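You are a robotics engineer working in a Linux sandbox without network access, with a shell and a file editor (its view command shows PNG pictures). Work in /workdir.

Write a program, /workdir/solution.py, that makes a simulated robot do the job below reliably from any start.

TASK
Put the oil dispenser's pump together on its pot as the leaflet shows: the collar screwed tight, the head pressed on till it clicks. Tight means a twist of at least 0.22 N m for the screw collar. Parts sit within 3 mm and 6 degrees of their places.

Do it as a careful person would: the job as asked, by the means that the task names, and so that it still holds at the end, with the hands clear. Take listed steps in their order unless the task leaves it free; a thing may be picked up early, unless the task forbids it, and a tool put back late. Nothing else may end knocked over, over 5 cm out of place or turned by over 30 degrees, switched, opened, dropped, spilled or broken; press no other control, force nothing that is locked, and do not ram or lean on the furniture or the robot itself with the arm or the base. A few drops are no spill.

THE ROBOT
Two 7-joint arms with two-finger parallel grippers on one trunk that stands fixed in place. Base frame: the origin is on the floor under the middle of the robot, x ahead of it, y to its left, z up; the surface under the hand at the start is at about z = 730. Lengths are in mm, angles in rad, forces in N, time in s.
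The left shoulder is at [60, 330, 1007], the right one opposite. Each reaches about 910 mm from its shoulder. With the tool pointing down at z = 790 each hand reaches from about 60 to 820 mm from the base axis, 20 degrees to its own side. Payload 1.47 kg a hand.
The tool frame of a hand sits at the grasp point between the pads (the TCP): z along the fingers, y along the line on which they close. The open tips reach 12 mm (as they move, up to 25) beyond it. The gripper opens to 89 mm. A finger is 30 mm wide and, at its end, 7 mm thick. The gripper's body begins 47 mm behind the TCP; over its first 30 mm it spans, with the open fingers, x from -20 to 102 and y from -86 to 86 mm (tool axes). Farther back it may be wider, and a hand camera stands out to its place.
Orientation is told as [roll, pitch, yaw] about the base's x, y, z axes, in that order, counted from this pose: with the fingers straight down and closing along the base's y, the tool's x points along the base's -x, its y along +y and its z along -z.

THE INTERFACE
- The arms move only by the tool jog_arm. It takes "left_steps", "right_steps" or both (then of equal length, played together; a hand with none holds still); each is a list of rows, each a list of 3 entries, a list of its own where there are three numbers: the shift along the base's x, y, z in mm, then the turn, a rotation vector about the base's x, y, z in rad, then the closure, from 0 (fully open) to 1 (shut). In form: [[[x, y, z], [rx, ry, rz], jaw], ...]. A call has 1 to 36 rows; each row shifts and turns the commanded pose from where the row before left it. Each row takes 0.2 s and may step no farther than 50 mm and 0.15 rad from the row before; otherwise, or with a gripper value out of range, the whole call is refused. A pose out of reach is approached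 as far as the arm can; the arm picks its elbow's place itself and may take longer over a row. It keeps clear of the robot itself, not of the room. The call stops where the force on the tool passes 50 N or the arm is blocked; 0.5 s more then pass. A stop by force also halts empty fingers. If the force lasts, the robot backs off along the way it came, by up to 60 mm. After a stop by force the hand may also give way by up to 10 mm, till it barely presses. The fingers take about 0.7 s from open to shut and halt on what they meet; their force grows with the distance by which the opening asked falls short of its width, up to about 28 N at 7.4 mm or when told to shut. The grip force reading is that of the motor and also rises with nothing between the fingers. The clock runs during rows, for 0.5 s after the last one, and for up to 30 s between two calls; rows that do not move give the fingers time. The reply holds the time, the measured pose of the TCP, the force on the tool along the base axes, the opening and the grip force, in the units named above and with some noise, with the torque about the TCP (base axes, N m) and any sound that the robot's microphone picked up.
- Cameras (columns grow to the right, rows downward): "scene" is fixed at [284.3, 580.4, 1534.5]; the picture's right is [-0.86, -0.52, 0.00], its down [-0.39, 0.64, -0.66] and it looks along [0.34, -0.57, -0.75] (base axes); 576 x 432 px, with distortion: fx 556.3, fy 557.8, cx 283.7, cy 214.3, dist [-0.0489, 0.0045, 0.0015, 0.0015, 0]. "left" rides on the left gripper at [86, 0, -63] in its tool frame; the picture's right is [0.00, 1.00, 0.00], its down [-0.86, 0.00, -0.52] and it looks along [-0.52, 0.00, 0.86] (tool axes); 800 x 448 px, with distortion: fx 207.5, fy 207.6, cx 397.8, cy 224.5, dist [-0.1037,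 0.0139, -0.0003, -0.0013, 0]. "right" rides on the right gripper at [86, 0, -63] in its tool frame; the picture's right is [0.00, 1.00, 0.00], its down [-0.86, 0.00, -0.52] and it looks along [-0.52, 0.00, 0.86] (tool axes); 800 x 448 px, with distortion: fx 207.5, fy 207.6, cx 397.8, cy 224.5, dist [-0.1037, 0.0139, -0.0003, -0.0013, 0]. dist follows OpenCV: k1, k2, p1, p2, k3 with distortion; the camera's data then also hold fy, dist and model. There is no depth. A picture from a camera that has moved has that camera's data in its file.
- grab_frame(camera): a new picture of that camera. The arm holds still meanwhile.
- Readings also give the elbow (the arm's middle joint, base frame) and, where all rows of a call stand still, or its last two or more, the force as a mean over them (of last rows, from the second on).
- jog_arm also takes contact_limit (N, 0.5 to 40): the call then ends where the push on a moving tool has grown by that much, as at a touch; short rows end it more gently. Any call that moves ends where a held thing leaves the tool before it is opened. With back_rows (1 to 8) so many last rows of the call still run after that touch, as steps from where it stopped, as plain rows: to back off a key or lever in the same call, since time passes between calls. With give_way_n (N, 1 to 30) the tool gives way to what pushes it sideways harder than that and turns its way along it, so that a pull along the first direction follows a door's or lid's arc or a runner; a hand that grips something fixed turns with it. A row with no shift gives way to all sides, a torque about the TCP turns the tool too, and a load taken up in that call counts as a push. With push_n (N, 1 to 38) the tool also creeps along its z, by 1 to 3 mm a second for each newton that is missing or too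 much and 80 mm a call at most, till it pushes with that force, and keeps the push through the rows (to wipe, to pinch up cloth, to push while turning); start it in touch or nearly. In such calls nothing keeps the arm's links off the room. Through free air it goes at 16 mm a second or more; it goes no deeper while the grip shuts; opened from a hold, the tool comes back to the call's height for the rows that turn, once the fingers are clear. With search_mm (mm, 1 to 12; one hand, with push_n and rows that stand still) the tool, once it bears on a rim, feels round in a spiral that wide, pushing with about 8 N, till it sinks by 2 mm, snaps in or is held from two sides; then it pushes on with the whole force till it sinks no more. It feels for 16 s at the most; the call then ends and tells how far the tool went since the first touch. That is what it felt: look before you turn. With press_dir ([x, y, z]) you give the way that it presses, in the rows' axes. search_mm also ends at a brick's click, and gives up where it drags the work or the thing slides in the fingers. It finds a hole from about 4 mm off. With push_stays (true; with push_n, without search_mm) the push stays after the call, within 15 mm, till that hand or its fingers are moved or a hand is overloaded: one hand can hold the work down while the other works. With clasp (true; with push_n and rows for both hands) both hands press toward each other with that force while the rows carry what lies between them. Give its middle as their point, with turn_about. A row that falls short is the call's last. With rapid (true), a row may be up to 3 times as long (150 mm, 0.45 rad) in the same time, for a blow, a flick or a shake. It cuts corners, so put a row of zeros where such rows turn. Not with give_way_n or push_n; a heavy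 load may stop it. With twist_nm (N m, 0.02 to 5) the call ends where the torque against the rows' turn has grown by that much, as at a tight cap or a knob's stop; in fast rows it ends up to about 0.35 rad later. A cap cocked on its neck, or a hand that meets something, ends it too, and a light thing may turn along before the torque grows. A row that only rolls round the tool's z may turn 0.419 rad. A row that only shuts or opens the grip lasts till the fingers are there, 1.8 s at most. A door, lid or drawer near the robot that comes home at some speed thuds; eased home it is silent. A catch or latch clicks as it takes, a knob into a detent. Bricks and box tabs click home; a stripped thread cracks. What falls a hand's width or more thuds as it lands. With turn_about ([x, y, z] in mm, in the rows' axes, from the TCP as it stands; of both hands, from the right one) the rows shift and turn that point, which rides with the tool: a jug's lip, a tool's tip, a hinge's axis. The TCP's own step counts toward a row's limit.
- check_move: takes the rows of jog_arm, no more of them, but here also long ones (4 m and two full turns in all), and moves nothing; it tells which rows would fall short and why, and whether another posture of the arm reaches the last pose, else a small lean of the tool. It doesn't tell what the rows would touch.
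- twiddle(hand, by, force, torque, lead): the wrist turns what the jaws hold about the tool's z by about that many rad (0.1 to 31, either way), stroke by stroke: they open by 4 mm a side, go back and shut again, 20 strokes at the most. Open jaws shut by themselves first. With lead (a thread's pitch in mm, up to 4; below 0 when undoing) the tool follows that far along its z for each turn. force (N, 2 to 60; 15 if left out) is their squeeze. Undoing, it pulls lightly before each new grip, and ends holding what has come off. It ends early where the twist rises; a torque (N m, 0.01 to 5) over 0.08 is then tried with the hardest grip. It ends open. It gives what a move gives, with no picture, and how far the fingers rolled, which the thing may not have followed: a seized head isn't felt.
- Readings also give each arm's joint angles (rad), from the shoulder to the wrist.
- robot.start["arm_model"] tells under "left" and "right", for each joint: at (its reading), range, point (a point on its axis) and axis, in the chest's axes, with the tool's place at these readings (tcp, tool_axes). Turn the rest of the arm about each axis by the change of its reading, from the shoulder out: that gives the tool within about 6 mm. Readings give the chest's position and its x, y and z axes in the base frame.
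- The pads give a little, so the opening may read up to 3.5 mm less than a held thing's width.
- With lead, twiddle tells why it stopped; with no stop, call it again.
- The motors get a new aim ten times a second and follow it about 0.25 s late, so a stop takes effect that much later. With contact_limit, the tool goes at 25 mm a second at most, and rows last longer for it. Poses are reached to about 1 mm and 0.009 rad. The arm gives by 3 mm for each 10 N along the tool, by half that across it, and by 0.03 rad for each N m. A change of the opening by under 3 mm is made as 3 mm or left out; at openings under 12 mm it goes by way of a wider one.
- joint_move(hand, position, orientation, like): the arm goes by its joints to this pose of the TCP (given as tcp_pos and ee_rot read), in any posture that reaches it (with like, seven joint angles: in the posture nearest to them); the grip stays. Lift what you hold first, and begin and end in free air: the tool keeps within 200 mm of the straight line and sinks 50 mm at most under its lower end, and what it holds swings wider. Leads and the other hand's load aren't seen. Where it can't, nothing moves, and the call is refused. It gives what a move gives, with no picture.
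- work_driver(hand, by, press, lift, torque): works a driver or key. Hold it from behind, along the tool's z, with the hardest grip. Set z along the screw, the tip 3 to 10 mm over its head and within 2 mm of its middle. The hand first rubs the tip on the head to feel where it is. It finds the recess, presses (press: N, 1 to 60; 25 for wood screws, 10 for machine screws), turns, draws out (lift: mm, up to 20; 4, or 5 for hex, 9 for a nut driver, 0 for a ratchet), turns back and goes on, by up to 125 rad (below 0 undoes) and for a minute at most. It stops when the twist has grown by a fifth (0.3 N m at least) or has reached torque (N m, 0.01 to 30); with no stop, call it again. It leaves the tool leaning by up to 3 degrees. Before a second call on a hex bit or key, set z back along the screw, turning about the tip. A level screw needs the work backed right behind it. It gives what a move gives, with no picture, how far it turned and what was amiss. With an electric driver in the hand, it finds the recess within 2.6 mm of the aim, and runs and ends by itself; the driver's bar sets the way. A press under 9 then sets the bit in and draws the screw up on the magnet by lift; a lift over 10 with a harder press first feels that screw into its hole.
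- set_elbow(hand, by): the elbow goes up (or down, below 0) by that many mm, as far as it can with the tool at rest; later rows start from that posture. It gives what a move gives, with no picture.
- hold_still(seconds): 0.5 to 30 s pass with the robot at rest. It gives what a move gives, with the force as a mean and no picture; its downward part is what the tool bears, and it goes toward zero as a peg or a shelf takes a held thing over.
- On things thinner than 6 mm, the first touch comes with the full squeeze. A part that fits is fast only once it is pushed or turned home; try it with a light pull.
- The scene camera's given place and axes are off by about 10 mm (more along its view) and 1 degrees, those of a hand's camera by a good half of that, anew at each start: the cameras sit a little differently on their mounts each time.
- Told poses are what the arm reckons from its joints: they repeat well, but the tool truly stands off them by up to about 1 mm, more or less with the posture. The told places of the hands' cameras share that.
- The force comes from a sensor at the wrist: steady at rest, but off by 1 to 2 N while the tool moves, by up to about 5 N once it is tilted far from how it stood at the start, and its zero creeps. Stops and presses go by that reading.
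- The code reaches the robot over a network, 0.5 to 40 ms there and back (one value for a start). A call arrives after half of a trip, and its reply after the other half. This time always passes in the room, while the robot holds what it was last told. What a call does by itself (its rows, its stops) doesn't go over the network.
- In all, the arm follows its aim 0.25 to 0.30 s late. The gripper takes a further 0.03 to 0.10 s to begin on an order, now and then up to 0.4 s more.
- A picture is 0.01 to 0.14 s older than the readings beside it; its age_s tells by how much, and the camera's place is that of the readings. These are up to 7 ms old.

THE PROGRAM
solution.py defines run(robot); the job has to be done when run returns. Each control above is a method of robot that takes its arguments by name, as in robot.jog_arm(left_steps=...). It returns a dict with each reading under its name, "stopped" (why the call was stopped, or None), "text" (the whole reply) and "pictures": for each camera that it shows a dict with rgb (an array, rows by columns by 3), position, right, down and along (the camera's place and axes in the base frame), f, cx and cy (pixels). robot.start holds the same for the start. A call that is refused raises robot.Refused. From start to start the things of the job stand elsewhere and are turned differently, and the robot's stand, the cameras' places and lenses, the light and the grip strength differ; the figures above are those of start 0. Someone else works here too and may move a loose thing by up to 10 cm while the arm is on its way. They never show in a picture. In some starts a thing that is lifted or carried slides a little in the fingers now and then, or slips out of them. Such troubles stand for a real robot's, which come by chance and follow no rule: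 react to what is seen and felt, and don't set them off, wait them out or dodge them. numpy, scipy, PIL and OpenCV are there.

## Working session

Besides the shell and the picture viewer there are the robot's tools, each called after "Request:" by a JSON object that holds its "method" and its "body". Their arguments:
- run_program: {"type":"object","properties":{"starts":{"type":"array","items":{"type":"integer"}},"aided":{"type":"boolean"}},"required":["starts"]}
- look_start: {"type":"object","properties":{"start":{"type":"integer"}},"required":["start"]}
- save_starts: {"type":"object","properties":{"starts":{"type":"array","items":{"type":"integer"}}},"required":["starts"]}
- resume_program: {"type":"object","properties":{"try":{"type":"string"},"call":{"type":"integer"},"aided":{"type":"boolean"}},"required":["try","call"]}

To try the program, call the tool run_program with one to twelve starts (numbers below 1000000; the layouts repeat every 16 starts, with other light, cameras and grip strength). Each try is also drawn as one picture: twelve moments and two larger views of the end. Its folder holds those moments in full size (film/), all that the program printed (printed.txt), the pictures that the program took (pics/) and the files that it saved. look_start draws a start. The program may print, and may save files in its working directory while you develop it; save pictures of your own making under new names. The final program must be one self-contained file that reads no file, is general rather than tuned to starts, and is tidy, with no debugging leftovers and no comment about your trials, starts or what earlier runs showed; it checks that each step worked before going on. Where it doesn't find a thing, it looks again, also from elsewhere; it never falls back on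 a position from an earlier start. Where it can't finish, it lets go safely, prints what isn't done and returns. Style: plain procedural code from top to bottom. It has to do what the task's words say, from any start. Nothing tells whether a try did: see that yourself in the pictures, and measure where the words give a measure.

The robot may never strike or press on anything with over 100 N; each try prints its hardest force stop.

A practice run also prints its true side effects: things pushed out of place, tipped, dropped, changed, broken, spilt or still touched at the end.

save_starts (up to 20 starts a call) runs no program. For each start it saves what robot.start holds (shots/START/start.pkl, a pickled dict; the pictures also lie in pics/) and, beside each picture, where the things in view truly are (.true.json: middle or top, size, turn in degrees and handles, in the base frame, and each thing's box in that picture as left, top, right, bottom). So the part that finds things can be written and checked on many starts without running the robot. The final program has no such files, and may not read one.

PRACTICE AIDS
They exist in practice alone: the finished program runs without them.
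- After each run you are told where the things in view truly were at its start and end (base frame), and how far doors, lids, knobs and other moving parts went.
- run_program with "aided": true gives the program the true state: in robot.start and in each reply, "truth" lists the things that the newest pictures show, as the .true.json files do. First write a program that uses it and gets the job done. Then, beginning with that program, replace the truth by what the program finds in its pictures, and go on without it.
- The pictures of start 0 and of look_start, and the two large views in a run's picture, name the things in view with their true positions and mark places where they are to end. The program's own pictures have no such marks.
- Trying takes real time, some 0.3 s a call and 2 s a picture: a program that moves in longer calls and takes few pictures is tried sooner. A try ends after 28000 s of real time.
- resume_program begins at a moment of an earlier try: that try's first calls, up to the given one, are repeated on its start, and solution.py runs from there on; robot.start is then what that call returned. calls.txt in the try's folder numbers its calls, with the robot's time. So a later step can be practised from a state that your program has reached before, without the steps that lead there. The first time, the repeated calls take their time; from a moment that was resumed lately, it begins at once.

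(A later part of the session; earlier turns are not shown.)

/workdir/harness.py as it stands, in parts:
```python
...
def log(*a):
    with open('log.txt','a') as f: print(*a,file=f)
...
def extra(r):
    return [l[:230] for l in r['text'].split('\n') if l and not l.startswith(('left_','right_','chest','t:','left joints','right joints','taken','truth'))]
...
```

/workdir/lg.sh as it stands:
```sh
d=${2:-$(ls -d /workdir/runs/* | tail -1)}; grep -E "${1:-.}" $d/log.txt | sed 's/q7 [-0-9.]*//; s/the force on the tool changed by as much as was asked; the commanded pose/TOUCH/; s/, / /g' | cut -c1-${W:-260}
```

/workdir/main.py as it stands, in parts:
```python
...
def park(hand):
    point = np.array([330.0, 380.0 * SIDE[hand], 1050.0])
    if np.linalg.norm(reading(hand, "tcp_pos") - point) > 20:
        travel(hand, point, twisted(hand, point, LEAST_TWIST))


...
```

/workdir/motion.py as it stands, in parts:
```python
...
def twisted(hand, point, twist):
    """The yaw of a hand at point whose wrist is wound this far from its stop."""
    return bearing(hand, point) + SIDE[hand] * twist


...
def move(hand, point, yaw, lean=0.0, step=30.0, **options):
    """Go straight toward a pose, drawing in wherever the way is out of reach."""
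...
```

```bash
cd /workdir; for d in runs/021*; do echo == $d; W=200 ./lg.sh "END|MOVED|LOST|left the|out of reach|Error|put |spout|stopped in" $d; done
```

```text
== runs/021_start33
#43   MOVED dispenser pot [553.0 -107.0 784.0] -> [615.0 -124.0 784.0] tilt 0
#130 put seal True depth 106.3 | r F[0.2 0.4 0.1] T[-0.08  0.02  0.  ] op41.0 | TRUE [ 614. -125.  854.] yaw 95 tilt 0 inhand err [  1.91  -0.8  -17.3 ]
#149   jog_arm t=227 ['right hand out of reach approached as far as the arm can: row 8 (row 8: joint 1 at its end (1 is at the shoulder); short by 19.0 mm and 0.035 rad)']
#151   jog_arm t=228 ['right hand out of reach approached as far as the arm can: row 1 (row 1: joint 1 at its end (1 is at the shoulder); short by 16.0 mm and 0.017 rad)']
#224 put barrel True depth 98.8 | r F[1.2 0.8 0.6] T[0.01 0.   0.01] op24.5 | TRUE [ 616. -125.  858.] yaw 58 tilt 0 inhand err [ -4.1   -0.25 -28.52]
#264 put ball True depth 127.5 | r F[0.6 0.2 0. ] T[-0.03  0.11  0.02] op14.0 | TRUE [ 613. -124.  875.] yaw 115 tilt 1 inhand err [  2.43   0.12 -17.12]
#344 put spring True depth 90.6 | r F[ 0.1 -0.1  0.3] T[0.   0.03 0.02] op18.4 | TRUE [ 615. -124.  873.] yaw -65 tilt 1 inhand err [ -0.35   1.04 -51.96]
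#382 put plunger True depth 95.8 | r F[-0.2  0.1  2.5] T[-0.07  0.03  0.02] op11.9 | TRUE [ 616. -123.  874.] yaw -99 tilt 0 inhand err [ -0.41   1.57 -47.8 ]
#434 put collar True depth 105.1 | r F[-4.5 -3.8  5.8] T[-0.07  0.11  0.04] op51.8 | TRUE [ 615. -124.  917.] yaw -168 tilt 0 inhand err [ -0.15   0.52 -81.49]
#531 put head True depth 160.1 | r F[-2.6 -2.2 14.5] T[-0.12  0.08  0.04] op29.5 | TRUE [ 615.62 -123.5   917.  ] yaw 60 tilt 0 inhand err [ -1.79  -0.26 -26.45]
#539 spout 5.75 None | TRUE [ 613.62 -124.5   890.  ] yaw 60 tilt 1
END calls 540 pics 146 real 1500 sim 871.9 {'jog_arm': 1051 'grab_frame': 143 'twiddle': 277} cpu 31
== runs/021_start34
#90   jog_arm t=146 ['right hand out of reach approached as far as the arm can: row 4 (row 4: joint 1 at its end (1 is at the shoulder); short by 17.0 mm and 0.0 rad)']
#133 put seal True depth 106.5 | r F[ 0.4 -0.1  0.5] T[-0.01 -0.02 -0.02] op40.6 | TRUE [569.  65. 854.] yaw 156 tilt 0 inhand err [ -1.32  -0.86 -16.95]
#137   jog_arm t=196 ['right hand out of reach approached as far as the arm can: row 3 (row 3: joint 1 at its end (1 is at the shoulder); short by 11.0 mm and 0.0 rad)']
#197 put barrel True depth 98.4 | l F[-0.1 -0.4  0.4] T[ 0.   -0.01  0.  ] op24.3 | TRUE [570.  65. 859.] yaw 154 tilt 1 inhand err [ -2.25   0.1  -29.79]
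#238 put ball True depth 126.4 | l F[-0.1  0.2  0.3] T[-0.06  0.    0.  ] op14.1 | TRUE [569.  66. 873.] yaw 164 tilt 2 inhand err [ -1.38   0.61 -15.78]
#274 put spring True depth 91.4 | l F[0.  0.2 0.4] T[-0.05  0.02  0.  ] op17.9 | TRUE [568.  66. 875.] yaw 133 tilt 1 inhand err [ -0.27   1.   -52.86]
#315 put plunger True depth 95.3 | l F[ 0.1 -0.1  2.7] T[-0.01  0.07 -0.01] op12.2 | TRUE [569.  64. 874.] yaw -110 tilt 0 inhand err [ -2.14  -0.45 -47.97]
#366 put collar True depth 103.9 | l F[1.5 1.1 5.1] T[ 0.09 -0.03  0.  ] op51.5 | TRUE [569.  65. 918.] yaw 132 tilt 0 inhand err [ -0.56  -0.12 -83.3 ]
#437   jog_arm t=702 ['right hand out of reach approached as far as the arm can: row 16 (row 16: joint 1 at its end (1 is at the shoulder); short by 19.0 mm and 0.07 rad)']
#438   jog_arm t=703 ['right hand out of reach approached as far as the arm can: row 1 (row 1: joint 1 at its end (1 is at the shoulder); short by 18.0 mm and 0.07 rad)']
#442   jog_arm t=706 ['right hand out of reach approached as far as the arm can: row 2 (row 2: joint 1 at its end (1 is at the shoulder); short by 4.0 mm and 0.0 rad)']
#444   jog_arm t=706 ['right hand out of reach approached as far as the arm can: row 1 (row 1: joint 1 at its end (1 is at the shoulder); short by 11.0 mm and 0.0 rad)']
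#445   jog_arm t=707 ['right hand out of reach approached as far as the arm can: row 1 (row 1: joint 1 at its end (1 is at the shoulder); short by 10.0 mm and 0.0 rad)']
#446   jog_arm t=708 ['right hand out of reach approached as far as the arm can: row 1 (row 1: joint 1 at its end (1 is at the shoulder); short by 10.0 mm and 0.0 rad)']
#447   jog_arm t=709 ['right hand out of reach approached as far as the arm can: row 1 (row 1: joint 1 at its end (1 is at the shoulder); short by 10.0 mm and 0.0 rad)']
#450   jog_arm t=714 ['right hand out of reach approached as far as the arm can: row 1 (row 1: joint 1 at its end (1 is at the shoulder); short by 14.0 mm and 0.0 rad)']
#451   jog_arm t=715 ['right hand out of reach approached as far as the arm can: row 1 (row 1: joint 1 at its end (1 is at the shoulder); short by 15.0 mm and 0.0 rad)']
#452   jog_arm t=716 ['right hand out of reach approached as far as the arm can: row 1 (row 1: joint 1 at its end (1 is at the shoulder); short by 14.0 mm and 0.0 rad)']
#453   jog_arm t=717 ['right hand out of reach approached as far as the arm can: row 1 (row 1: joint 1 at its end (1 is at the shoulder); short by 14.0 mm and 0.0 rad)']
#456   jog_arm t=720 ['right hand out of reach approached as far as the arm can: row 1 (row 1: joint 1 at its end (1 is at the shoulder); short by 13.0 mm and 0.0 rad)']
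#457   jog_arm t=721 ['right hand out of reach approached as far as the arm can: row 1 (row 1: joint 1 at its end (1 is at the shoulder); short by 12.0 mm and 0.0 rad)']
#458   jog_arm t=722 ['right hand out of reach approached as far as the arm can: row 1 (row 1: joint 1 at its end (1 is at the shoulder); short by 12.0 mm and 0.0 rad)']
#459   jog_arm t=722 ['right hand out of reach approached as far as the arm can: row 1 (row 1: joint 1 at its end (1 is at the shoulder); short by 12.0 mm and 0.0 rad)']
#462   jog_arm t=726 ['right hand out of reach approached as far as the arm can: row 1 (row 1: joint 1 at its end (1 is at the shoulder); short by 11.0 mm and 0.0 rad)']
#463   jog_arm t=726 ['right hand out of reach approached as far as the arm can: row 1 (row 1: joint 1 at its end (1 is at the shoulder); short by 11.0 mm and 0.0 rad)']
#464   jog_arm t=727 ['right hand out of reach approached as far as the arm can: row 1 (row 1: joint 1 at its end (1 is at the shoulder); short by 11.0 mm and 0.0 rad)']
#465   jog_arm t=728 ['right hand out of reach approached as far as the arm can: row 1 (row 1: joint 1 at its end (1 is at the shoulder); short by 11.0 mm and 0.0 rad)']
#468   jog_arm t=732 ['right hand out of reach approached as far as the arm can: row 1 (row 1: joint 1 at its end (1 is at the shoulder); short by 10.0 mm and 0.0 rad)']
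#469   jog_arm t=732 ['right hand out of reach approached as far as the arm can: row 1 (row 1: joint 1 at its end (1 is at the shoulder); short by 10.0 mm and 0.0 rad)']
#470   jog_arm t=733 ['right hand out of reach approached as far as the arm can: row 1 (row 1: joint 1 at its end (1 is at the shoulder); short by 10.0 mm and 0.0 rad)']
#471   jog_arm t=734 ['right hand out of reach approached as far as the arm can: row 1 (row 1: joint 1 at its end (1 is at the shoulder); short by 10.0 mm and 0.0 rad)']
#474   jog_arm t=737 ['right hand out of reach approached as far as the arm can: row 1 (row 1: joint 1 at its end (1 is at the shoulder); short by 8.0 mm and 0.0 rad)']
#475   jog_arm t=738 ['right hand out of reach approached as far as the arm can: row 1 (row 1: joint 1 at its end (1 is at the shoulder); short by 8.0 mm and 0.0 rad)']
#476   jog_arm t=739 ['right hand out of reach approached as far as the arm can: row 1 (row 1: joint 1 at its end (1 is at the shoulder); short by 7.0 mm and 0.0 rad)']
#477   jog_arm t=739 ['right hand out of reach approached as far as the arm can: row 1 (row 1: joint 1 at its end (1 is at the shoulder); short by 6.0 mm and 0.0 rad)']
#480   jog_arm t=743 ['right hand out of reach approached as far as the arm can: row 1 (row 1: joint 1 at its end (1 is at the shoulder); short by 7.0 mm and 0.0 rad)']
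#481   jog_arm t=744 ['right hand out of reach approached as far as the arm can: row 1 (row 1: joint 1 at its end (1 is at the shoulder); short by 7.0 mm and 0.0 rad)']
#482   jog_arm t=744 ['right hand out of reach approached as far as the arm can: row 1 (row 1: joint 1 at its end (1 is at the shoulder); short by 6.0 mm and 0.0 rad)']
#483   jog_arm t=745 ['right hand out of reach approached as far as the arm can: row 1 (row 1: joint 1 at its end (1 is at the shoulder); short by 6.0 mm and 0.0 rad)']
#486   jog_arm t=748 ['right hand out of reach approached as far as the arm can: row 1 (row 1: joint 1 at its end (1 is at the shoulder); short by 6.0 mm and 0.0 rad)']
#487   jog_arm t=749 ['right hand out of reach approached as far as the arm can: row 1 (row 1: joint 1 at its end (1 is at the shoulder); short by 6.0 mm and 0.0 rad)']
#488   jog_arm t=750 ['right hand out of reach approached as far as the arm can: row 1 (row 1: joint 1 at its end (1 is at the shoulder); short by 5.0 mm and 0.0 rad)']
#489   jog_arm t=751 ['right hand out of reach approached as far as the arm can: row 1 (row 1: joint 1 at its end (1 is at the shoulder); short by 5.0 mm and 0.0 rad)']
#492   jog_arm t=754 ['right hand out of reach approached as far as the arm can: row 1 (row 1: joint 1 at its end (1 is at the shoulder); short by 4.0 mm and 0.0 rad)']
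#493   jog_arm t=755 ['right hand out of reach approached as far as the arm can: row 1 (row 1: joint 1 at its end (1 is at the shoulder); short by 4.0 mm and 0.0 rad)']
#494   jog_arm t=756 ['right hand out of reach approached as far as the arm can: row 1 (row 1: joint 1 at its end (1 is at the shoulder); short by 3.0 mm and 0.0 rad)']
#495   jog_arm t=756 ['right hand out of reach approached as far as the arm can: row 1 (row 1: joint 1 at its end (1 is at the shoulder); short by 3.0 mm and 0.0 rad)']
#510 put head True depth 159.0 | r F[ 0.8 -1.1 19.8] T[-0.15 -0.01  0.01] op29.4 | TRUE [571.    44.53 917.  ] yaw -91 tilt 0 inhand err [ -4.1   20.08 -28.5 ]
#513   jog_arm t=779 ['right hand out of reach approached as far as the arm can: row 4 (row 4: joint 1 at its end (1 is at the shoulder); short by 7.0 mm and 0.0 rad)']
#514   jog_arm t=779 ['right hand out of reach approached as far as the arm can: row 1 (row 1: joint 1 at its end (1 is at the shoulder); short by 23.0 mm and 0.035 rad)']
#519 spout 3.13 3.11 | TRUE [569.    65.53 890.  ] yaw -91 tilt 2
END calls 520 pics 105 real 1427 sim 796.1 {'jog_arm': 1108 'grab_frame': 95 'twiddle': 197} cpu 21
== runs/021_start35
#86   jog_arm t=139 ['right hand out of reach approached as far as the arm can: row 2 (row 2: joint 1 at its end (1 is at the shoulder); short by 18.0 mm and 0.0 rad)']
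#88   jog_arm t=140 ['right hand out of reach approached as far as the arm can: row 1 (row 1: joint 1 at its end (1 is at the shoulder); short by 15.0 mm and 0.0 rad)']
#90   jog_arm t=141 ['right hand out of reach approached as far as the arm can: row 1 (row 1: joint 1 at its end (1 is at the shoulder); short by 16.0 mm and 0.0 rad)']
#91   jog_arm t=141 ['right hand out of reach approached as far as the arm can: row 1 (row 1: joint 1 at its end (1 is at the shoulder); short by 15.0 mm and 0.0 rad)']
#92   jog_arm t=142 ['right hand out of reach approached as far as the arm can: row 1 (row 1: joint 1 at its end (1 is at the shoulder); short by 15.0 mm and 0.0 rad)']
#93   jog_arm t=143 ['right hand out of reach approached as far as the arm can: row 1 (row 1: joint 1 at its end (1 is at the shoulder); short by 15.0 mm and 0.0 rad)']
#94 put seal True depth 103.4 | r F[-0.1 -0.3  0.7] T[ 0.06 -0.04  0.  ] op40.8 | TRUE [624.  16. 859.] yaw -8 tilt 0 inhand err [  1.05  -3.73 -26.31]
#97   jog_arm t=151 ['right hand out of reach approached as far as the arm can: row 4 (row 4: joint 1 at its end (1 is at the shoulder); short by 7.0 mm and 0.0 rad)']
#98   jog_arm t=152 ['right hand out of reach approached as far as the arm can: row 1 (row 1: joint 1 at its end (1 is at the shoulder); short by 20.0 mm and 0.0 rad)']
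#114   jog_arm t=178 ['left hand out of reach approached as far as the arm can: row 1 (row 1: joint 1 at its end (1 is at the shoulder); short by 14.0 mm and 0.0 rad)']
#135   jog_arm t=204 ['left hand out of reach approached as far as the arm can: row 10 (row 10: joint 1 at its end (1 is at the shoulder); short by 8.0 mm and 0.0 rad)']
#147 put barrel True depth 15.6 | l F[ 0.3  0.1 -0.3] T[-0.01  0.03  0.  ] op24.5 | TRUE [636.  43. 857.] yaw 55 tilt 0 inhand err [   0.66   -0.97 -111.29]
#156   jog_arm t=232 ['left hand out of reach approached as far as the arm can: row 1 (row 1: joint 1 at its end (1 is at the shoulder); short by 28.0 mm and 0.0 rad)']
#157   jog_arm t=233 ['left hand out of reach approached as far as the arm can: row 1 (row 1: joint 1 at its end (1 is at the shoulder); short by 10.0 mm and 0.07 rad)']
#159   jog_arm t=233 ['left hand out of reach approached as far as the arm can: row 1 (row 1: joint 1 at its end (1 is at the shoulder); short by 7.0 mm and 0.035 rad)']
#163   jog_arm t=238 ['left hand out of reach approached as far as the arm can: row 1 (row 1: joint 1 at its end (1 is at the shoulder); short by 17.0 mm and 0.0 rad)']
END calls 330 pics 111 real 609 sim 485.0 {'jog_arm': 471 'grab_frame': 98} cpu 39
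== runs/021_start36
#99 put seal True depth 106.4 | r F[0.7 0.  0.7] T[-0.01  0.08 -0.03] op41.3 | TRUE [439. -51. 854.] yaw -55 tilt 0 inhand err [ -1.44  -0.28 -17.07]
#155 put barrel True depth 16.8 | l F[ 0.1 -0.4  1.9] T[0.03 0.02 0.01] op24.2 | TRUE [439. -51. 859.] yaw 33 tilt 0 inhand err [   0.14   -0.19 -111.92]
#193 put ball True depth 126.0 | r F[ 0.7 -0.5  0.2] T[ 0.1   0.12 -0.01] op14.0 | TRUE [436. -51. 874.] yaw 164 tilt 1 inhand err [  2.55   0.06 -17.59]
#230 put spring True depth 90.8 | r F[ 0.1 -0.2 -0.1] T[0.05 0.04 0.  ] op18.3 | TRUE [440. -51. 874.] yaw -52 tilt 1 inhand err [ -1.18  -1.77 -52.8 ]
#272 put plunger True depth 99.9 | l F[0.1 0.  0. ] T[0.   0.   0.01] op12.1 | TRUE [441. -50. 871.] yaw -114 tilt 0 inhand err [ -1.56  -0.41 -40.79]
#325 put collar True depth 104.7 | r F[-0.7 -2.6  5.5] T[0.02 0.19 0.02] op51.5 | TRUE [439. -50. 917.] yaw 68 tilt 0 inhand err [ -0.7    0.73 -81.88]
#411 put head True depth 161.0 | r F[-1.7 -2.8 12. ] T[-0.06  0.12 -0.02] op29.6 | TRUE [438.8  -49.53 917.  ] yaw 104 tilt 0 inhand err [ -7.97  -0.24 -24.36]
#419 spout 2.99 0.24 | TRUE [437.8  -50.53 891.  ] yaw 104 tilt 1
END calls 420 pics 105 real 1275 sim 709.3 {'jog_arm': 870 'grab_frame': 96 'twiddle': 290} cpu 20
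== runs/021_start37
#90   jog_arm t=145 ['right hand out of reach approached as far as the arm can: row 3 (row 3: joint 1 at its end (1 is at the shoulder); short by 6.0 mm and 0.0 rad)']
#198 put seal False depth 108.6 | r F[-0.1  0.2  0.2] T[-0.03 -0.01 -0.01] op41.1 | TRUE [641. -16. 838.] yaw -153 tilt 0 inhand err [ 0.1  -0.67  0.26]
#200   jog_arm t=264 ['right hand out of reach approached as far as the arm can: row 4 (row 4: joint 1 at its end (1 is at the shoulder); short by 14.0 mm and 0.0 rad)']
END calls 201 pics 37 real 382 sim 267.9 {'jog_arm': 322 'grab_frame': 41} cpu 15
== runs/021_start38
#207 put seal False depth 107.0 | r F[ 2.  -2.2 -2. ] T[-0.06  0.14 -0.01] op41.6 | TRUE [523.  42. 837.] yaw -107 tilt 0 inhand err [-0.37 -0.35 -0.16]
END calls 210 pics 37 real 386 sim 275.5 {'jog_arm': 328 'grab_frame': 37} cpu 15
```

```bash
cd /workdir && awk '$1<100' runs/021_start35/joints.txt | sed 's/  */ /g; s/\[ /[/g' | cut -c1-130 | grep " r " | head -70
```

```text
1 r [331. -380. 1051.] [-0. 0. -0.6] [0.13 -0.73 -0.22 2.4 -0.15 1.46 -2.55] [-93. -362. 1260.]
17 r [330. -380. 1050.] [-0. 0. -0.6] [0.13 -0.73 -0.22 2.4 -0.15 1.46 -2.55] [-94. -362. 1260.]
18 r [400. -300. 945.] [0. -0. -0.17] [0.32 -0.43 -0.21 2.51 -0.1 1.05 -2.8 ] [-7. -364. 1295.]
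20 r [530. -300. 945.] [-0. 0. -0.18] [0.33 0.03 -0.27 2.07 0.01 1.04 -2.9 ] [121. -324. 1298.]
22 r [660. -300. 945.] [-0. -0.01 -0.2 ] [0.24 0.47 -0.25 1.49 0.12 1.19 -2.96] [236. -299. 1245.]
24 r [660. -100. 945.] [0. 0.01 -0. ] [0.46 0.64 -0.14 1.21 0.09 1.3 -2.82] [258. -241. 1210.]
26 r [530. -100. 945.] [0. 0. 0.] [0.55 0.2 -0.1 1.86 0.03 1.08 -2.71] [155. -278. 1284.]
28 r [400. -100. 945.] [-0.01 0. 0. ] [0.62 -0.17 -0.02 2.29 -0.01 1.03 -2.54] [62. -329. 1305.]
30 r [536. 50. 959.] [0. -0. 0.27] [0.69 0.48 -0.02 1.41 0.01 1.24 -2.74] [202. -215. 1242.]
32 r [630. -20. 900.] [-0. 0. 0.1] [0.54 0.69 -0.06 1.25 0.04 1.2 -2.77] [256. -217. 1200.]
34 r [603. 22. 901.] [0. 0. -1.13] [0.75 0.69 -0.27 1.28 0.18 1.2 -1.53] [234. -186. 1201.]
36 r [548. 34. 980.] [0. -0.01 -1.06] [0.83 0.49 -0.25 1.36 0.11 1.31 -1.5 ] [194. -204. 1241.]
38 r [597. -43. 980.] [-0. 0. -2.6] [0.89 0.54 -0.56 1.35 0.29 1.33 -0.21] [200. -201. 1236.]
40 r [603. 22. 900.] [0. -0.01 -2.52] [0.88 0.73 -0.47 1.26 0.33 1.23 -0.21] [225. -167. 1194.]
42 r [603. 22. 900.] [0. 0. 2.26] [1.03 0.8 -0.72 1.26 0.51 1.27 1.2 ] [212. -145. 1184.]
44 r [590. -34. 980.] [0. -0.01 2.19] [1.07 0.61 -0.83 1.35 0.45 1.38 1.21] [188. -174. 1226.]
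46 r [360. -337. 1041.] [0. 0.01 -0.95] [1.15 -0.99 -0.74 2.33 -0.6 1.64 -1.55] [2. -549. 1200.]
47 r [328. -378. 1050.] [-0. 0.01 -0.6 ] [1.13 -1.17 -0.71 2.34 -0.65 1.8 -1.91] [-18. -574. 1159.]
66 r [328. -378. 1050.] [-0. 0.01 -0.6 ] [1.14 -1.17 -0.71 2.34 -0.66 1.81 -1.9 ] [-15. -576. 1157.]
67 r [439. -202. 960.] [0. -0. -0.1] [1.79 -0.83 -1.18 2.24 -0.77 1.37 -2.08] [152. -518. 1219.]
69 r [439. -202. 824.] [0. -0. -0.09] [1.94 -0.83 -1.56 2.4 -1.02 1.05 -1.99] [188. -513. 1204.]
71 r [439. -202. 780.] [0. -0. -0.09] [2.04 -0.85 -1.73 2.41 -1.13 0.96 -1.94] [208. -508. 1194.]
73 r [439. -201. 760.] [0. 0. -0.09] [2.09 -0.87 -1.8 2.4 -1.18 0.93 -1.91] [219. -506. 1187.]
75 r [440. -202. 761.] [0. -0. -0.09] [2.09 -0.87 -1.8 2.4 -1.18 0.93 -1.92] [219. -506. 1187.]
76 r [439. -202. 760.] [0. -0. -0.09] [2.08 -0.87 -1.8 2.41 -1.18 0.93 -1.92] [218. -506. 1188.]
77 r [439. -201. 761.] [0. -0. -0.09] [2.09 -0.87 -1.8 2.41 -1.18 0.93 -1.92] [218. -506. 1188.]
78 r [440. -202. 759.] [0. -0. -0.09] [2.09 -0.87 -1.8 2.4 -1.18 0.93 -1.92] [219. -506. 1187.]
79 r [440. -201. 759.] [0. 0. -0.1] [2.09 -0.87 -1.8 2.4 -1.18 0.93 -1.91] [219. -505. 1187.]
80 r [439. -202. 810.] [0. -0. -0.1] [1.97 -0.83 -1.62 2.41 -1.05 1.02 -1.97] [194. -510. 1203.]
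82 r [439. -202. 960.] [-0. 0. -0.1] [1.8 -0.83 -1.18 2.23 -0.77 1.38 -2.08] [154. -516. 1219.]
83 r [627. -9. 960.] [0. -0. 0.05] [3.06 -1.05 -1.82 1.05 -1. 1.64 -2.27] [323. -300. 1142.]
84 r [626. -10. 883.] [0. -0. 0.06] [2.99 -1.13 -1.84 1.22 -1.06 1.49 -2.21] [335. -322. 1120.]
86 r [625. 17. 883.] [0. -0. 0.06] [3.06 -1.29 -1.62 1.11 -1.3 1.64 -2.17] [346. -302. 1084.]
88 r [625. 17. 883.] [0. -0. 0.06] [3.06 -1.29 -1.63 1.11 -1.3 1.64 -2.17] [346. -302. 1084.]
90 r [625. 18. 882.] [0. -0. 0.06] [3.06 -1.31 -1.6 1.11 -1.33 1.66 -2.17] [347. -301. 1080.]
91 r [625. 18. 882.] [0. -0. 0.06] [3.06 -1.31 -1.6 1.11 -1.33 1.66 -2.17] [347. -301. 1080.]
92 r [626. 19. 881.] [0. -0. 0.06] [3.06 -1.32 -1.6 1.1 -1.33 1.66 -2.17] [347. -300. 1079.]
93 r [625. 19. 881.] [0. -0. 0.06] [3.06 -1.32 -1.6 1.1 -1.33 1.66 -2.17] [347. -300. 1079.]
94 r [625. 20. 862.] [0. 0. 0.06] [3.05 -1.34 -1.62 1.13 -1.34 1.62 -2.16] [349. -303. 1072.]
95 r [625. 20. 862.] [0. 0. 0.06] [3.05 -1.34 -1.62 1.13 -1.34 1.62 -2.16] [349. -303. 1072.]
96 r [625. 20. 862.] [0. -0. 0.06] [3.05 -1.34 -1.62 1.13 -1.34 1.62 -2.16] [349. -303. 1072.]
97 r [626. 18. 888.] [0.01 -0. 0.05] [3.06 -1.3 -1.6 1.1 -1.32 1.66 -2.17] [346. -300. 1083.]
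98 r [626. 18. 892.] [0.01 -0. 0.05] [3.07 -1.3 -1.6 1.09 -1.31 1.67 -2.17] [346. -299. 1085.]
99 r [330. -380. 1050.] [0. -0. -0.6] [1.45 -1.42 -0.7 2.3 -0.81 2.05 -1.67] [59. -616. 1090.]
```

```bash
cd /workdir && cat > solution.py <<'EOF'
import sys; sys.path.insert(0,"/workdir")
import harness
from main import *
def run(robot):
    STATE.update(robot=robot, reply=robot.start, closure={hand: 0.0 for hand in SIDE})
    h='right'
    def show(t):
        r=STATE['reply']; harness.log(t,r['t'],np.array(r[h+'_tcp_pos']),np.array(r[h+'_ee_rot']),np.array(r[h+'_joint angles']),np.array(r[h+'_elbow']).round(),harness.extra(r))
    def elbow(by=200):
        try: STATE['reply']=robot.set_elbow(hand=h,by=by); show('elbow')
        except robot.Refused as e: harness.log('refused',e)
    park('left')
    show('start'); elbow()
    p=np.array([600.,0,960]); move(h,p,twisted(h,p,0.4)); show('go'); elbow()
    jog(h,[(np.zeros(3),-0.4*UP)]*10+[STILL]); show('pure roll 4'); 
    jog(h,[(np.zeros(3),0.4*UP)]*10+[STILL]); show('pure roll back'); 
    move(h,p,twisted(h,p,4.6)); show('move twist'); elbow(); elbow()
    park(h); show('park'); elbow()
    p=np.array([480.,-200,960]); move(h,p,twisted(h,p,5.6)); show('go twist'); elbow()
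    p=np.array([440.,-200,780]); move(h,p,twisted(h,p,5.6)); show('down'); elbow()
    p=np.array([400.,-300,960]); move(h,p,twisted(h,p,0.5)); show('go untwist'); elbow()
    p=np.array([700.,-200,960]); move(h,p,twisted(h,p,0.5),0.26); show('far lean'); elbow()
    p=np.array([600.,-100,960]); move(h,p,twisted(h,p,2),0.26); show('side lean'); elbow()
    p=np.array([600.,0,1000]); move(h,p,twisted(h,p,4.6)); show('move twist'); park(h); show('park')
    r=STATE['reply']
    STATE['reply']=robot.joint_move(hand=h,position=r[h+'_tcp_pos'],orientation=r[h+'_ee_rot'],like=[-0.15,-0.7,0,2.4,0,1.45,-2.7]); show('joint_move')
EOF
```

```text
(no output)
```

Request:
{"method": "run_program", "body": {"starts": [35]}}

```text
start 35: the program ran to its end; ended at 86 s after 29 calls; force stops 0; side effects: none; picture: runs/022_start35/film.png
truly, at the start (base frame, mm): dispenser pot middle [636.0, 44.0, 784.0], turned 2.0 degrees; neck seal middle [439.0, -202.0, 736.0], turned -21.0 degrees; pump barrel middle [598.0, 277.0, 785.0], turned 70.0 degrees; valve ball middle [613.0, -72.0, 737.0], turned -104.0 degrees; pump spring middle [687.0, 245.0, 755.0], turned -157.0 degrees; pump plunger middle [649.0, 179.0, 773.0], turned -91.0 degrees; screw collar middle [485.0, 102.0, 748.0], turned -151.0 degrees; pump head middle [380.0, 10.0, 743.0], turned -128.0 degrees; ball rest middle [546.0, -80.0, 734.0], turned 90.0 degrees; drying block middle [649.0, 179.0, 743.0], turned -91.0 degrees; strainer cover middle [656.0, -330.0, 777.0], turned 90.0 degrees; small coconut oil bottle middle [456.0, 637.0, 788.0], turned -110.0 degrees; new mesh middle [586.0, -380.0, 761.0], turned 90.0 degrees; small coconut oil bottle middle [536.0, 637.0, 788.0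], turned -90.0 degrees; small coconut oil bottle middle [616.0, 637.0, 788.0], turned -70.0 degrees; clogged mesh middle [736.0, -330.0, 761.0], turned 90.0 degrees
truly, at the end (base frame, mm): dispenser pot middle [636.0, 44.0, 784.0], turned 2.0 degrees; neck seal middle [439.0, -202.0, 736.0], turned -21.0 degrees; pump barrel middle [598.0, 277.0, 785.0], turned 70.0 degrees; valve ball middle [613.0, -72.0, 737.0], turned -104.0 degrees; pump spring middle [687.0, 245.0, 755.0], turned -157.0 degrees; pump plunger middle [649.0, 179.0, 773.0], turned -91.0 degrees; screw collar middle [485.0, 102.0, 748.0], turned -151.0 degrees; pump head middle [380.0, 10.0, 743.0], turned -128.0 degrees; thumb nut middle [536.0, -440.0, 738.0], turned 90.0 degrees; new mesh middle [586.0, -380.0, 761.0], turned 90.0 degrees; small coconut oil bottle middle [456.0, 637.0, 788.0], turned -110.0 degrees; strainer cover middle [656.0, -330.0, 777.0], turned 90.0 degrees; small coconut oil bottle middle [536.0, 637.0, 788.0], turned -90.0 degrees
```

```bash
cd /workdir && ./lg.sh | sed 's/  */ /g; s/\[ /[/g'
```

```text
start 2.2 [452.5 -97.9 1019.4] [0. -0. 0.] [0.46 -0.07 0.07 1.97 0.01 1.24 -2.61] [85. -313. 1303.] []
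elbow 3.0 [452.5 -97.9 1019.5] [0. -0. 0.] [0.46 -0.07 0.07 1.97 0.01 1.24 -2.61] [85. -313. 1303.] ['right hand out of reach approached as far as the arm can: row 1']
go 5.4 [600.2 0.2 960. ] [-0. 0. 0.14] [0.48 0.59 0.1 1.24 -0.06 1.32 -2.7 ] [242. -229. 1220.] []
elbow 6.2 [600.1 0.1 960. ] [-0. 0. 0.14] [0.48 0.59 0.1 1.24 -0.06 1.31 -2.7 ] [241. -230. 1220.] ['right hand out of reach approached as far as the arm can: row 1']
pure roll 4 8.9 [600.2 -0.2 960.1] [-0. -0. 2.43] [0.91 0.65 -0.55 1.24 0.33 1.34 1.09] [212. -180. 1214.] []
pure roll back 11.7 [600.3 0.2 960.2] [0. 0. 0.15] [0.47 0.59 0.12 1.24 -0.07 1.31 -2.71] [242. -231. 1221.] []
move twist 20.4 [600.6 -0.2 960.2] [-0. 0. 2.24] [0.92 0.65 -0.57 1.24 0.34 1.34 1.27] [212. -178. 1213.] []
elbow 21.4 [600.5 -0.2 960. ] [-0. 0. 2.24] [0.84 0.62 -0.45 1.25 0.27 1.32 1.31] [216. -188. 1217.] ['right hand out of reach approached as far as the arm can: row 1']
elbow 22.2 [600.5 -0.2 960.1] [-0. 0. 2.24] [0.85 0.62 -0.45 1.25 0.27 1.32 1.31] [216. -188. 1217.] ['right hand out of reach approached as far as the arm can: row 1']
park 31.9 [329.6 -381.5 1049.9] [0. 0. -0.61] [0.77 -0.94 -0.6 2.38 -0.47 1.61 -2.17] [-71. -498. 1215.] []
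elbow 33.3 [329.8 -381.4 1050.4] [0. 0. -0.61] [0.1 -0.73 -0.2 2.4 -0.13 1.46 -2.57] [-94. -356. 1260.] ['right hand out of reach approached as far as the arm can: row 1']
go twist 44.4 [478.3 -199.1 959. ] [0. -0. 0.99] [-0.87 -0.22 1.11 2.16 0.22 1.09 2.28] [70. -269. 1298.] []
elbow 45.6 [478.1 -198.7 959.3] [0. 0. 0.99] [-0.37 -0.12 0.65 2.17 0.08 1.07 2.39] [78. -303. 1303.] ['right hand out of reach approached as far as the arm can: row 1']
down 47.9 [439.8 -200.1 779.5] [-0.01 0. 1.01] [-0.3 0.17 0.61 2.5 -0.21 0.51 2.62] [158. -329. 1288.] []
elbow 48.8 [440. -200.1 779.7] [-0.01 0. 1.01] [-0.31 0.17 0.61 2.5 -0.21 0.51 2.62] [157. -329. 1288.] ['right hand out of reach approached as far as the arm can: row 1']
go untwist 59.3 [400.3 -299.5 960. ] [0.01 -0. -0.41] [0.01 -0.43 0.07 2.48 0.04 1.09 -2.68] [-16. -328. 1295.] []
elbow 60.1 [400.2 -299.4 959.9] [0.01 -0. -0.41] [0.01 -0.43 0.07 2.48 0.04 1.09 -2.68] [-16. -328. 1295.] ['right hand out of reach approached as far as the arm can: row 1']
far lean 63.2 [700.6 -200.6 959.6] [0. -0.26 -0.3 ] [0.13 0.47 0.14 1.5 -0.24 0.96 -2.47] [237. -300. 1244.] []
elbow 64.1 [700.5 -200.6 959.6] [0. -0.26 -0.3 ] [0.13 0.47 0.14 1.5 -0.24 0.96 -2.47] [237. -300. 1244.] ['right hand out of reach approached as far as the arm can: row 1']
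side lean 68.0 [599.7 -99.8 959.6] [-0. -0.26 -1.59] [0.49 0.52 -0. 1.35 -0.22 1.41 -1. ] [228. -240. 1236.] []
elbow 68.9 [599.7 -99.9 959.6] [-0. -0.26 -1.59] [0.49 0.52 -0. 1.35 -0.22 1.41 -1. ] [228. -240. 1236.] ['right hand out of reach approached as far as the arm can: row 1']
move twist 75.0 [599.6 -0.9 1001.2] [-0. -0. 2.23] [0.73 0.6 -0.29 1.13 0.17 1.43 1.37] [224. -203. 1220.] []
park 84.7 [328.9 -378.2 1050.4] [0. -0. -0.61] [0.7 -0.9 -0.56 2.38 -0.43 1.58 -2.21] [-78. -481. 1224.] []
joint_move 86.3 [328.7 -378.3 1049.9] [-0.01 -0. -0.6 ] [-0.12 -0.72 -0.04 2.41 -0.03 1.45 -2.68] [-92. -314. 1262.] []
```

```bash
cd /workdir && for s in 37 38; do W=150 ./lg.sh "calibrated|plan|gripped|mouth|over|peck" runs/021_start$s | head -14| sed 's/  */ /g'; done; for s in 33 34 36; do W=170 ./lg.sh "inspect|pressed|rubs|peck|peer" runs/021_start$s | sed 's/  */ /g; s/ T\[[^]]*\]//' | awk '/peck/{n++; if(n>3)next} !/peck/{n=0} 1' | head -42; echo; done
```

```text
#45 calibrated right [640.42 -17.48 729.71] 0.88 [ 1.3 -1.29 2.63 -0. 0. 0. ] | TRUE [641. -18. 730.] yaw -85 tilt 0
#63 calibrated left [641.04 -18.94 730.2 ] 0.89 [ 2.37 -4.41 -7.66 -0.01 0. -0.01] | TRUE [641. -18. 730.] yaw -85 tilt 0
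#63 plan seal (13.11 right -0.21 0.00 17.99 595.27)
#83 gripped seal [ 1.02 0. 30.64] | r F[-0.1 0.1 0.1] T[-0.01 -0.01 -0.01] op41.1 | TRUE [525. 10. 730.] yaw -164 tilt 0 inhand err [0.55 0.34 0
#91 mouth [640.95 -16.83 729.76] support 0.80 | TRUE [641. -18. 730.] yaw -85 tilt 0
#92 over | r F[ 0.1 -0.4 -0.2] T[ 0.05 0.01 -0.01] op41.1 | TRUE [639. -17. 852.] yaw -153 tilt 0 inhand err [0.84 0.11 0.45]
#98 peck [0. 0. 0.] depth 108.6 [ 0.49 0.6 108.6 ] | r F[ 0.2 -0.1 1. ] T[ 0. 0. -0.01] op41.1
#100 peck [0.43 0.67 0. ] depth 108.5 [ 0.69 0.8 108.5 ] | r F[0. 0.1 0.8] T[ 0. -0.04 -0.01] op41.1
#106 peck [-0.37 0.71 0. ] depth 108.6 [ -0.51 1.31 108.6 ] | r F[-0.1 0.1 1. ] T[ 0. -0.02 -0.01] op41.1
#109 peck [-0.8 0.04 0. ] depth 107.5 [ -0.21 -0.39 107.5 ] | r F[0.3 0.3 0.4] T[-0.06 -0.04 -0.02] op41.1
#115 peck [-0.43 -0.67 0. ] depth 107.3 [ -0.43 -1.29 107.2 ] | r F[-0.1 0.2 0.5] T[-0.02 -0.04 -0.02] op41.1
#121 peck [ 0.37 -0.71 0. ] depth 107.2 [ 0.07 -0.09 107.1 ] | r F[0.3 0. 0.7] T[ 0.02 0.02 -0.01] op41.1
#127 peck [ 0.8 -0.04 0. ] depth 107.1 [ 1.17 -0.29 107. ] | r F[-0.1 0.1 0.5] T[-0.04 -0.01 -0.01] op41.1
#133 peck [-0.67 1.45 0. ] depth 108.7 [ -0.53 1.41 108.6 ] | r F[-0.1 -0.2 0.4] T[ 0.03 -0.02 0. ] op41.1
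#45 calibrated right [522.32 42.04 729.82] 0.89 [-2.21 -0.44 -9.78 0. -0.01 -0. ] | TRUE [523. 42. 730.] yaw -81 tilt 0
#63 calibrated left [522.33 41.95 730.19] 0.91 [-5.5 4.38 1.33 -0. -0.01 -0.01] | TRUE [523. 42. 730.] yaw -81 tilt 0
#63 plan seal (14.92 right 0.30 0.00 31.57 530.83)
#83 gripped seal [ 0.72 -0. 30.67] | r F[0.5 0.3 0.1] T[-0.04 0.07 -0.01] op41.6 | TRUE [399. -35. 730.] yaw -99 tilt 0 inhand err [ 0.4 0.57 -0.
#91 mouth [522.33 41.31 729.85] support 0.80 | TRUE [523. 42. 730.] yaw -81 tilt 0
#92 over | r F[ 0.3 -0.1 -0.3] T[ 0.01 0.03 -0.01] op41.6 | TRUE [523. 41. 854.] yaw -107 tilt 0 inhand err [-0.5 -0.23 -0.26]
#98 peck [0. 0. 0.] depth 106.9 [ 0.34 0.34 106.88] | r F[0.8 0. 0. ] T[0.04 0.1 0. ] op41.6
#104 peck [0.43 0.67 0. ] depth 106.7 [ 0.74 0.64 106.68] | r F[0.7 0. 0.3] T[0.02 0.1 0. ] op41.6
#110 peck [-0.37 0.71 0. ] depth 106.5 [ 0.14 0.34 106.48] | r F[ 0.5 0.9 -0.6] T[-0.01 -0.02 -0.01] op41.6
#116 peck [-0.8 0.04 0. ] depth 106.8 [ -0.76 -0.16 106.78] | r F[ 1.2 0.5 -0.4] T[0.05 0.08 0.01] op41.6
#122 peck [-0.43 -0.67 0. ] depth 108.1 [ -1.36 -0.56 108.08] | r F[ 0.8 0.4 -0.3] T[-0.04 0.13 -0.01] op41.6
#128 peck [ 0.37 -0.71 0. ] depth 106.9 [ 0.44 -0.36 106.88] | r F[ 0.6 -0.1 0.2] T[ 0.06 0.06 -0.01] op41.6
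#134 peck [ 0.8 -0.04 0. ] depth 107.0 [ 0.94 -0.16 106.98] | r F[0.4 0.3 0.1] T[0.02 0.05 0.01] op41.6
#140 peck [-0.67 1.45 0. ] depth 106.8 [ -0.2 0.75 106.78] | r F[ 0.7 0. -0.1] T[-0.01 0.05 -0.03] op41.6
#124 peck [0. 0. 0.] depth 106.7 [ 0.03 0.21 106.66] | r F[0.3 0.3 0.3] op41.0
#130 peck [0.43 0.67 0. ] depth 106.3 [ 1.22 -0.05 106.26] | r F[0.2 0.4 0.1] op41.0
#137 inspect seal [ 0.63 0.04 106.94] [-0.01 0. 1. ] support 0.85 | TRUE [ 616. -124. 837.] yaw 95 tilt 0
#140 pressed seal [ 0.46 -0.24 -0.59] | r F[ 0.2 -0.8 2.2] op25.6
#146 inspect seal [ 0.49 -0.12 100.1 ] [-0.01 0. 1. ] support 0.81 | TRUE [ 615. -124. 830.] yaw 95 tilt 0
#215 peck [0. 0. 0.] depth 104.9 [ -0.03 -0.14 105.06] | r F[1.7 0.7 0.4] op24.5
#216 rubs depth 98.9 | r F[0.7 0.7 0.6] op24.5
#217 rubs depth 98.8 | r F[1.1 0.8 0.5] op24.5
#218 rubs depth 98.8 | r F[1.1 0.8 0.4] op24.5
#219 rubs depth 98.8 | r F[1.1 0.9 0.5] op24.5
#220 rubs depth 98.8 | r F[0.8 0.6 0.2] op24.5
#221 rubs depth 98.8 | r F[1.4 0.8 0.2] op24.5
#222 rubs depth 98.8 | r F[1. 0.7 0.5] op24.5
#223 rubs depth 98.8 | r F[1.3 0.6 0.5] op24.5
#231 inspect barrel [ 0.33 -0.23 16.41] [0. 0. 1.] support 0.32 | TRUE [ 615. -124. 747.] yaw 58 tilt 0
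#264 peck [0. 0. 0.] depth 127.5 [ 0.45 -0.06 110.78] | r F[0.6 0.2 0. ] op14.0
#269 peer ball | TRUE [ 615. -124. 750.] yaw 108 tilt 44
#343 peck [0. 0. 0.] depth 119.3 [ 0.25 -0.18 102.56] | r F[0.4 0.1 0.1] op18.4
#349 peer spring | TRUE [ 615. -123. 776.] yaw -62 tilt 0
#380 peck [0. 0. 0.] depth 119.6 [ 0.45 -0.46 102.87] | r F[0.1 0.2 0.1] op11.9
#389 inspect plunger [ 0.58 0.14 94.8 ] [-0.01 0.01 1. ] support 0.61 | TRUE [ 616. -124. 826.] yaw -99 tilt 0
#428 peck [0. 0. 0.] depth 119.5 [ 0.27 -0.29 23.71] | r F[-0.1 0.1 -0.1] op51.8
#433 peck [0. 0. 0.] depth 105.2 [ -0.44 -0.24 105.34] | r F[-1.9 -1.5 0.8] op51.8
#441 inspect collar [ 0.31 -0.15 104.93] [ 0. -0.01 1. ] support 0.67 | TRUE [ 615. -125. 835.] yaw -168 tilt 0
#464 inspect collar [ 0.19 -0.15 95.94] [-0. -0. 1.] support 0.66 | TRUE [ 614. -124. 826.] yaw 179 tilt 0
#491 inspect collar [ 0.32 -0.25 95.94] [-0. -0. 1.] support 0.65 | TRUE [ 614. -124. 826.] yaw 175 tilt 0
#525 peck [0. 0. 0.] depth 167.9 [-0.02 -0.51 72.5 ] | r F[-0.3 -0.1 0.3] op29.5
#539 inspect head [ -0.61 0.03 156.35] [ 0.01 -0. 1. ] support 0.43 | TRUE [ 613.62 -124.5 890. ] yaw 60 tilt 1

#95 peck [0. 0. 0.] depth 106.6 [ -0.16 0.35 106.55] | r F[0.2 0.2 0.4] op40.6
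#101 peck [0.43 0.67 0. ] depth 106.8 [ 0.64 1.15 106.75] | r F[0.1 0.2 0.6] op40.6
#105 peck [-0.37 0.71 0. ] depth 106.6 [ -0.36 0.65 106.55] | r F[0.3 0. 0.6] op40.6
#142 inspect seal [ 0.09 0.77 105.73] [-0.01 0.01 1. ] support 0.83 | TRUE [569. 66. 837.] yaw 156 tilt 0
#149 pressed seal [ 0.44 -1.51 -1.21] | l F[-1. 1.8 19.2] op26.2
#155 inspect seal [ 0.73 -0.7 99.54] [0.02 0.02 1. ] support 0.85 | TRUE [570. 64. 830.] yaw 156 tilt 0
#188 peck [0. 0. 0.] depth 103.8 [ -0.18 -0.15 104.03] | l F[-0.2 0.1 0.2] op24.3
#189 rubs depth 98.4 | l F[ 0. -0.3 0.7] op24.3
#190 rubs depth 98.4 | l F[-0.1 -0.4 0.5] op24.3
#191 rubs depth 98.4 | l F[-0.2 -0.2 0.6] op24.3
#192 rubs depth 98.4 | l F[-0.2 -0.2 0.5] op24.3
#193 rubs depth 98.4 | l F[-0.2 -0.2 0.5] op24.3
#194 rubs depth 98.4 | l F[-0.2 -0.2 0.6] op24.3
#195 rubs depth 98.4 | l F[-0.2 -0.2 0.5] op24.3
#196 rubs depth 98.4 | l F[-0.2 -0.3 0.7] op24.3
#204 inspect barrel [-0.06 0.19 16.14] [0. 0. 1.] support 0.36 | TRUE [569. 65. 747.] yaw 149 tilt 0
#238 peck [0. 0. 0.] depth 126.4 [ -0.19 -0.37 110.25] | l F[-0.1 0.2 0.3] op14.1
#243 peer ball | TRUE [569. 65. 754.] yaw 164 tilt 5
#273 peck [0. 0. 0.] depth 119.8 [ -0.24 -0.33 103.13] | l F[-0.2 -0.1 0.1] op17.9
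#279 peer spring | TRUE [569. 65. 776.] yaw 146 tilt 0
#313 peck [0. 0. 0.] depth 120.1 [ -0.28 -1. 103.7 ] | l F[ 0.1 -0.2 0. ] op12.2
#322 inspect plunger [ 0.4 -0.39 94.58] [-0.01 0. 1. ] support 0.63 | TRUE [569. 65. 826.] yaw -110 tilt 0
#360 peck [0. 0. 0.] depth 119.3 [-0.51 -0.02 23.63] | l F[ 0.2 -0.1 -0.1] op51.5
#365 peck [0. 0. 0.] depth 103.9 [ 0.17 -0.05 104.23] | l F[ 2.2 -0.6 0.3] op51.5
#374 inspect collar [ 0.44 -0.17 104.17] [-0.01 0.01 1. ] support 0.67 | TRUE [569. 65. 835.] yaw 131 tilt 0
#397 inspect collar [ 0.53 -0.31 94.76] [-0. 0.01 1. ] support 0.72 | TRUE [569. 65. 826.] yaw 126 tilt 0
#417 inspect collar [ 0.63 -0.25 94.71] [-0. 0.01 1. ] support 0.71 | TRUE [569. 65. 826.] yaw 124 tilt 0
#448 peck [0. 0. 0.] depth 171.0 [ 1.58 -16.96 75.36] | r F[0.1 0.4 0.6] op29.4
#454 peck [0.43 0.67 0. ] depth 171.0 [ 0.05 -12.14 75.36] | r F[-0.1 0.4 0.6] op29.4
#460 peck [-0.37 0.71 0. ] depth 171.0 [ -0.25 -10.74 75.36] | r F[0.1 0.4 0.7] op29.4
#519 inspect head [ -0.1 0.05 158.02] [ 0. -0.01 1. ] support 0.48 | TRUE [569. 65.53 890. ] yaw -91 tilt 2

#99 peck [0. 0. 0.] depth 106.4 [ 0.84 -0.37 106.44] | r F[0.7 0. 0.7] op41.3
#106 inspect seal [ 1.21 -0.51 106.3 ] [-0.01 0.01 1. ] support 0.80 | TRUE [439. -51. 837.] yaw -55 tilt 0
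#113 pressed seal [-0.12 3.58 -0.43] | r F[0.1 1. 1.5] op25.7
#119 inspect seal [ 0.65 0.2 99.97] [ 0. -0. 1.] support 0.79 | TRUE [439. -50. 830.] yaw -55 tilt 0
#153 peck [0. 0. 0.] depth 104.1 [ -0.05 -0.12 104.17] | l F[ 0.2 -0.1 -0.4] op24.2
#162 inspect barrel [ 0.31 -0.66 16.54] [-0. 0. 1.] support 0.36 | TRUE [439. -51. 747.] yaw 33 tilt 0
#193 peck [0. 0. 0.] depth 126.0 [ 0.39 -0.11 109.35] | r F[ 0.7 -0.5 0.2] op14.0
#198 peer ball | TRUE [439. -50. 750.] yaw 117 tilt 105
#229 peck [0. 0. 0.] depth 119.9 [ 0.31 0.31 103.07] | r F[ 0.2 -0.1 -0.2] op18.3
#235 peer spring | TRUE [439. -49. 776.] yaw -51 tilt 0
#270 peck [0. 0. 0.] depth 118.9 [ -0.22 0.2 102.07] | l F[ 0. 0. -0.4] op12.1
#279 inspect plunger [ 1.69 1.09 95.84] [-0. -0. 1.] support 0.58 | TRUE [440. -50. 826.] yaw -114 tilt 0
#319 peck [0. 0. 0.] depth 119.6 [-0.61 0.01 23.5 ] | r F[ 0.6 -0.3 -0.4] op51.5
#324 peck [0. 0. 0.] depth 104.8 [ -0.27 -0.29 104.79] | r F[ 0.2 -0.3 -0.8] op51.5
#333 inspect collar [ 0.25 -0.12 104.89] [-0. -0. 1.] support 0.75 | TRUE [438. -51. 835.] yaw 68 tilt 0
#356 inspect collar [ 0.29 -0.17 95.79] [-0. 0. 1.] support 0.76 | TRUE [438. -51. 826.] yaw 58 tilt 0
#376 inspect collar [ 0.31 -0.11 95.71] [-0. -0. 1.] support 0.75 | TRUE [438. -51. 826.] yaw 54 tilt 0
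#406 peck [0. 0. 0.] depth 169.3 [-0.65 1.09 73.75] | r F[ 0.2 -0.9 -0.5] op29.6
#419 inspect head [ -0.04 0.4 160.19] [-0.01 -0.02 1. ] support 0.49 | TRUE [437.8 -50.53 891. ] yaw 104 tilt 1
```

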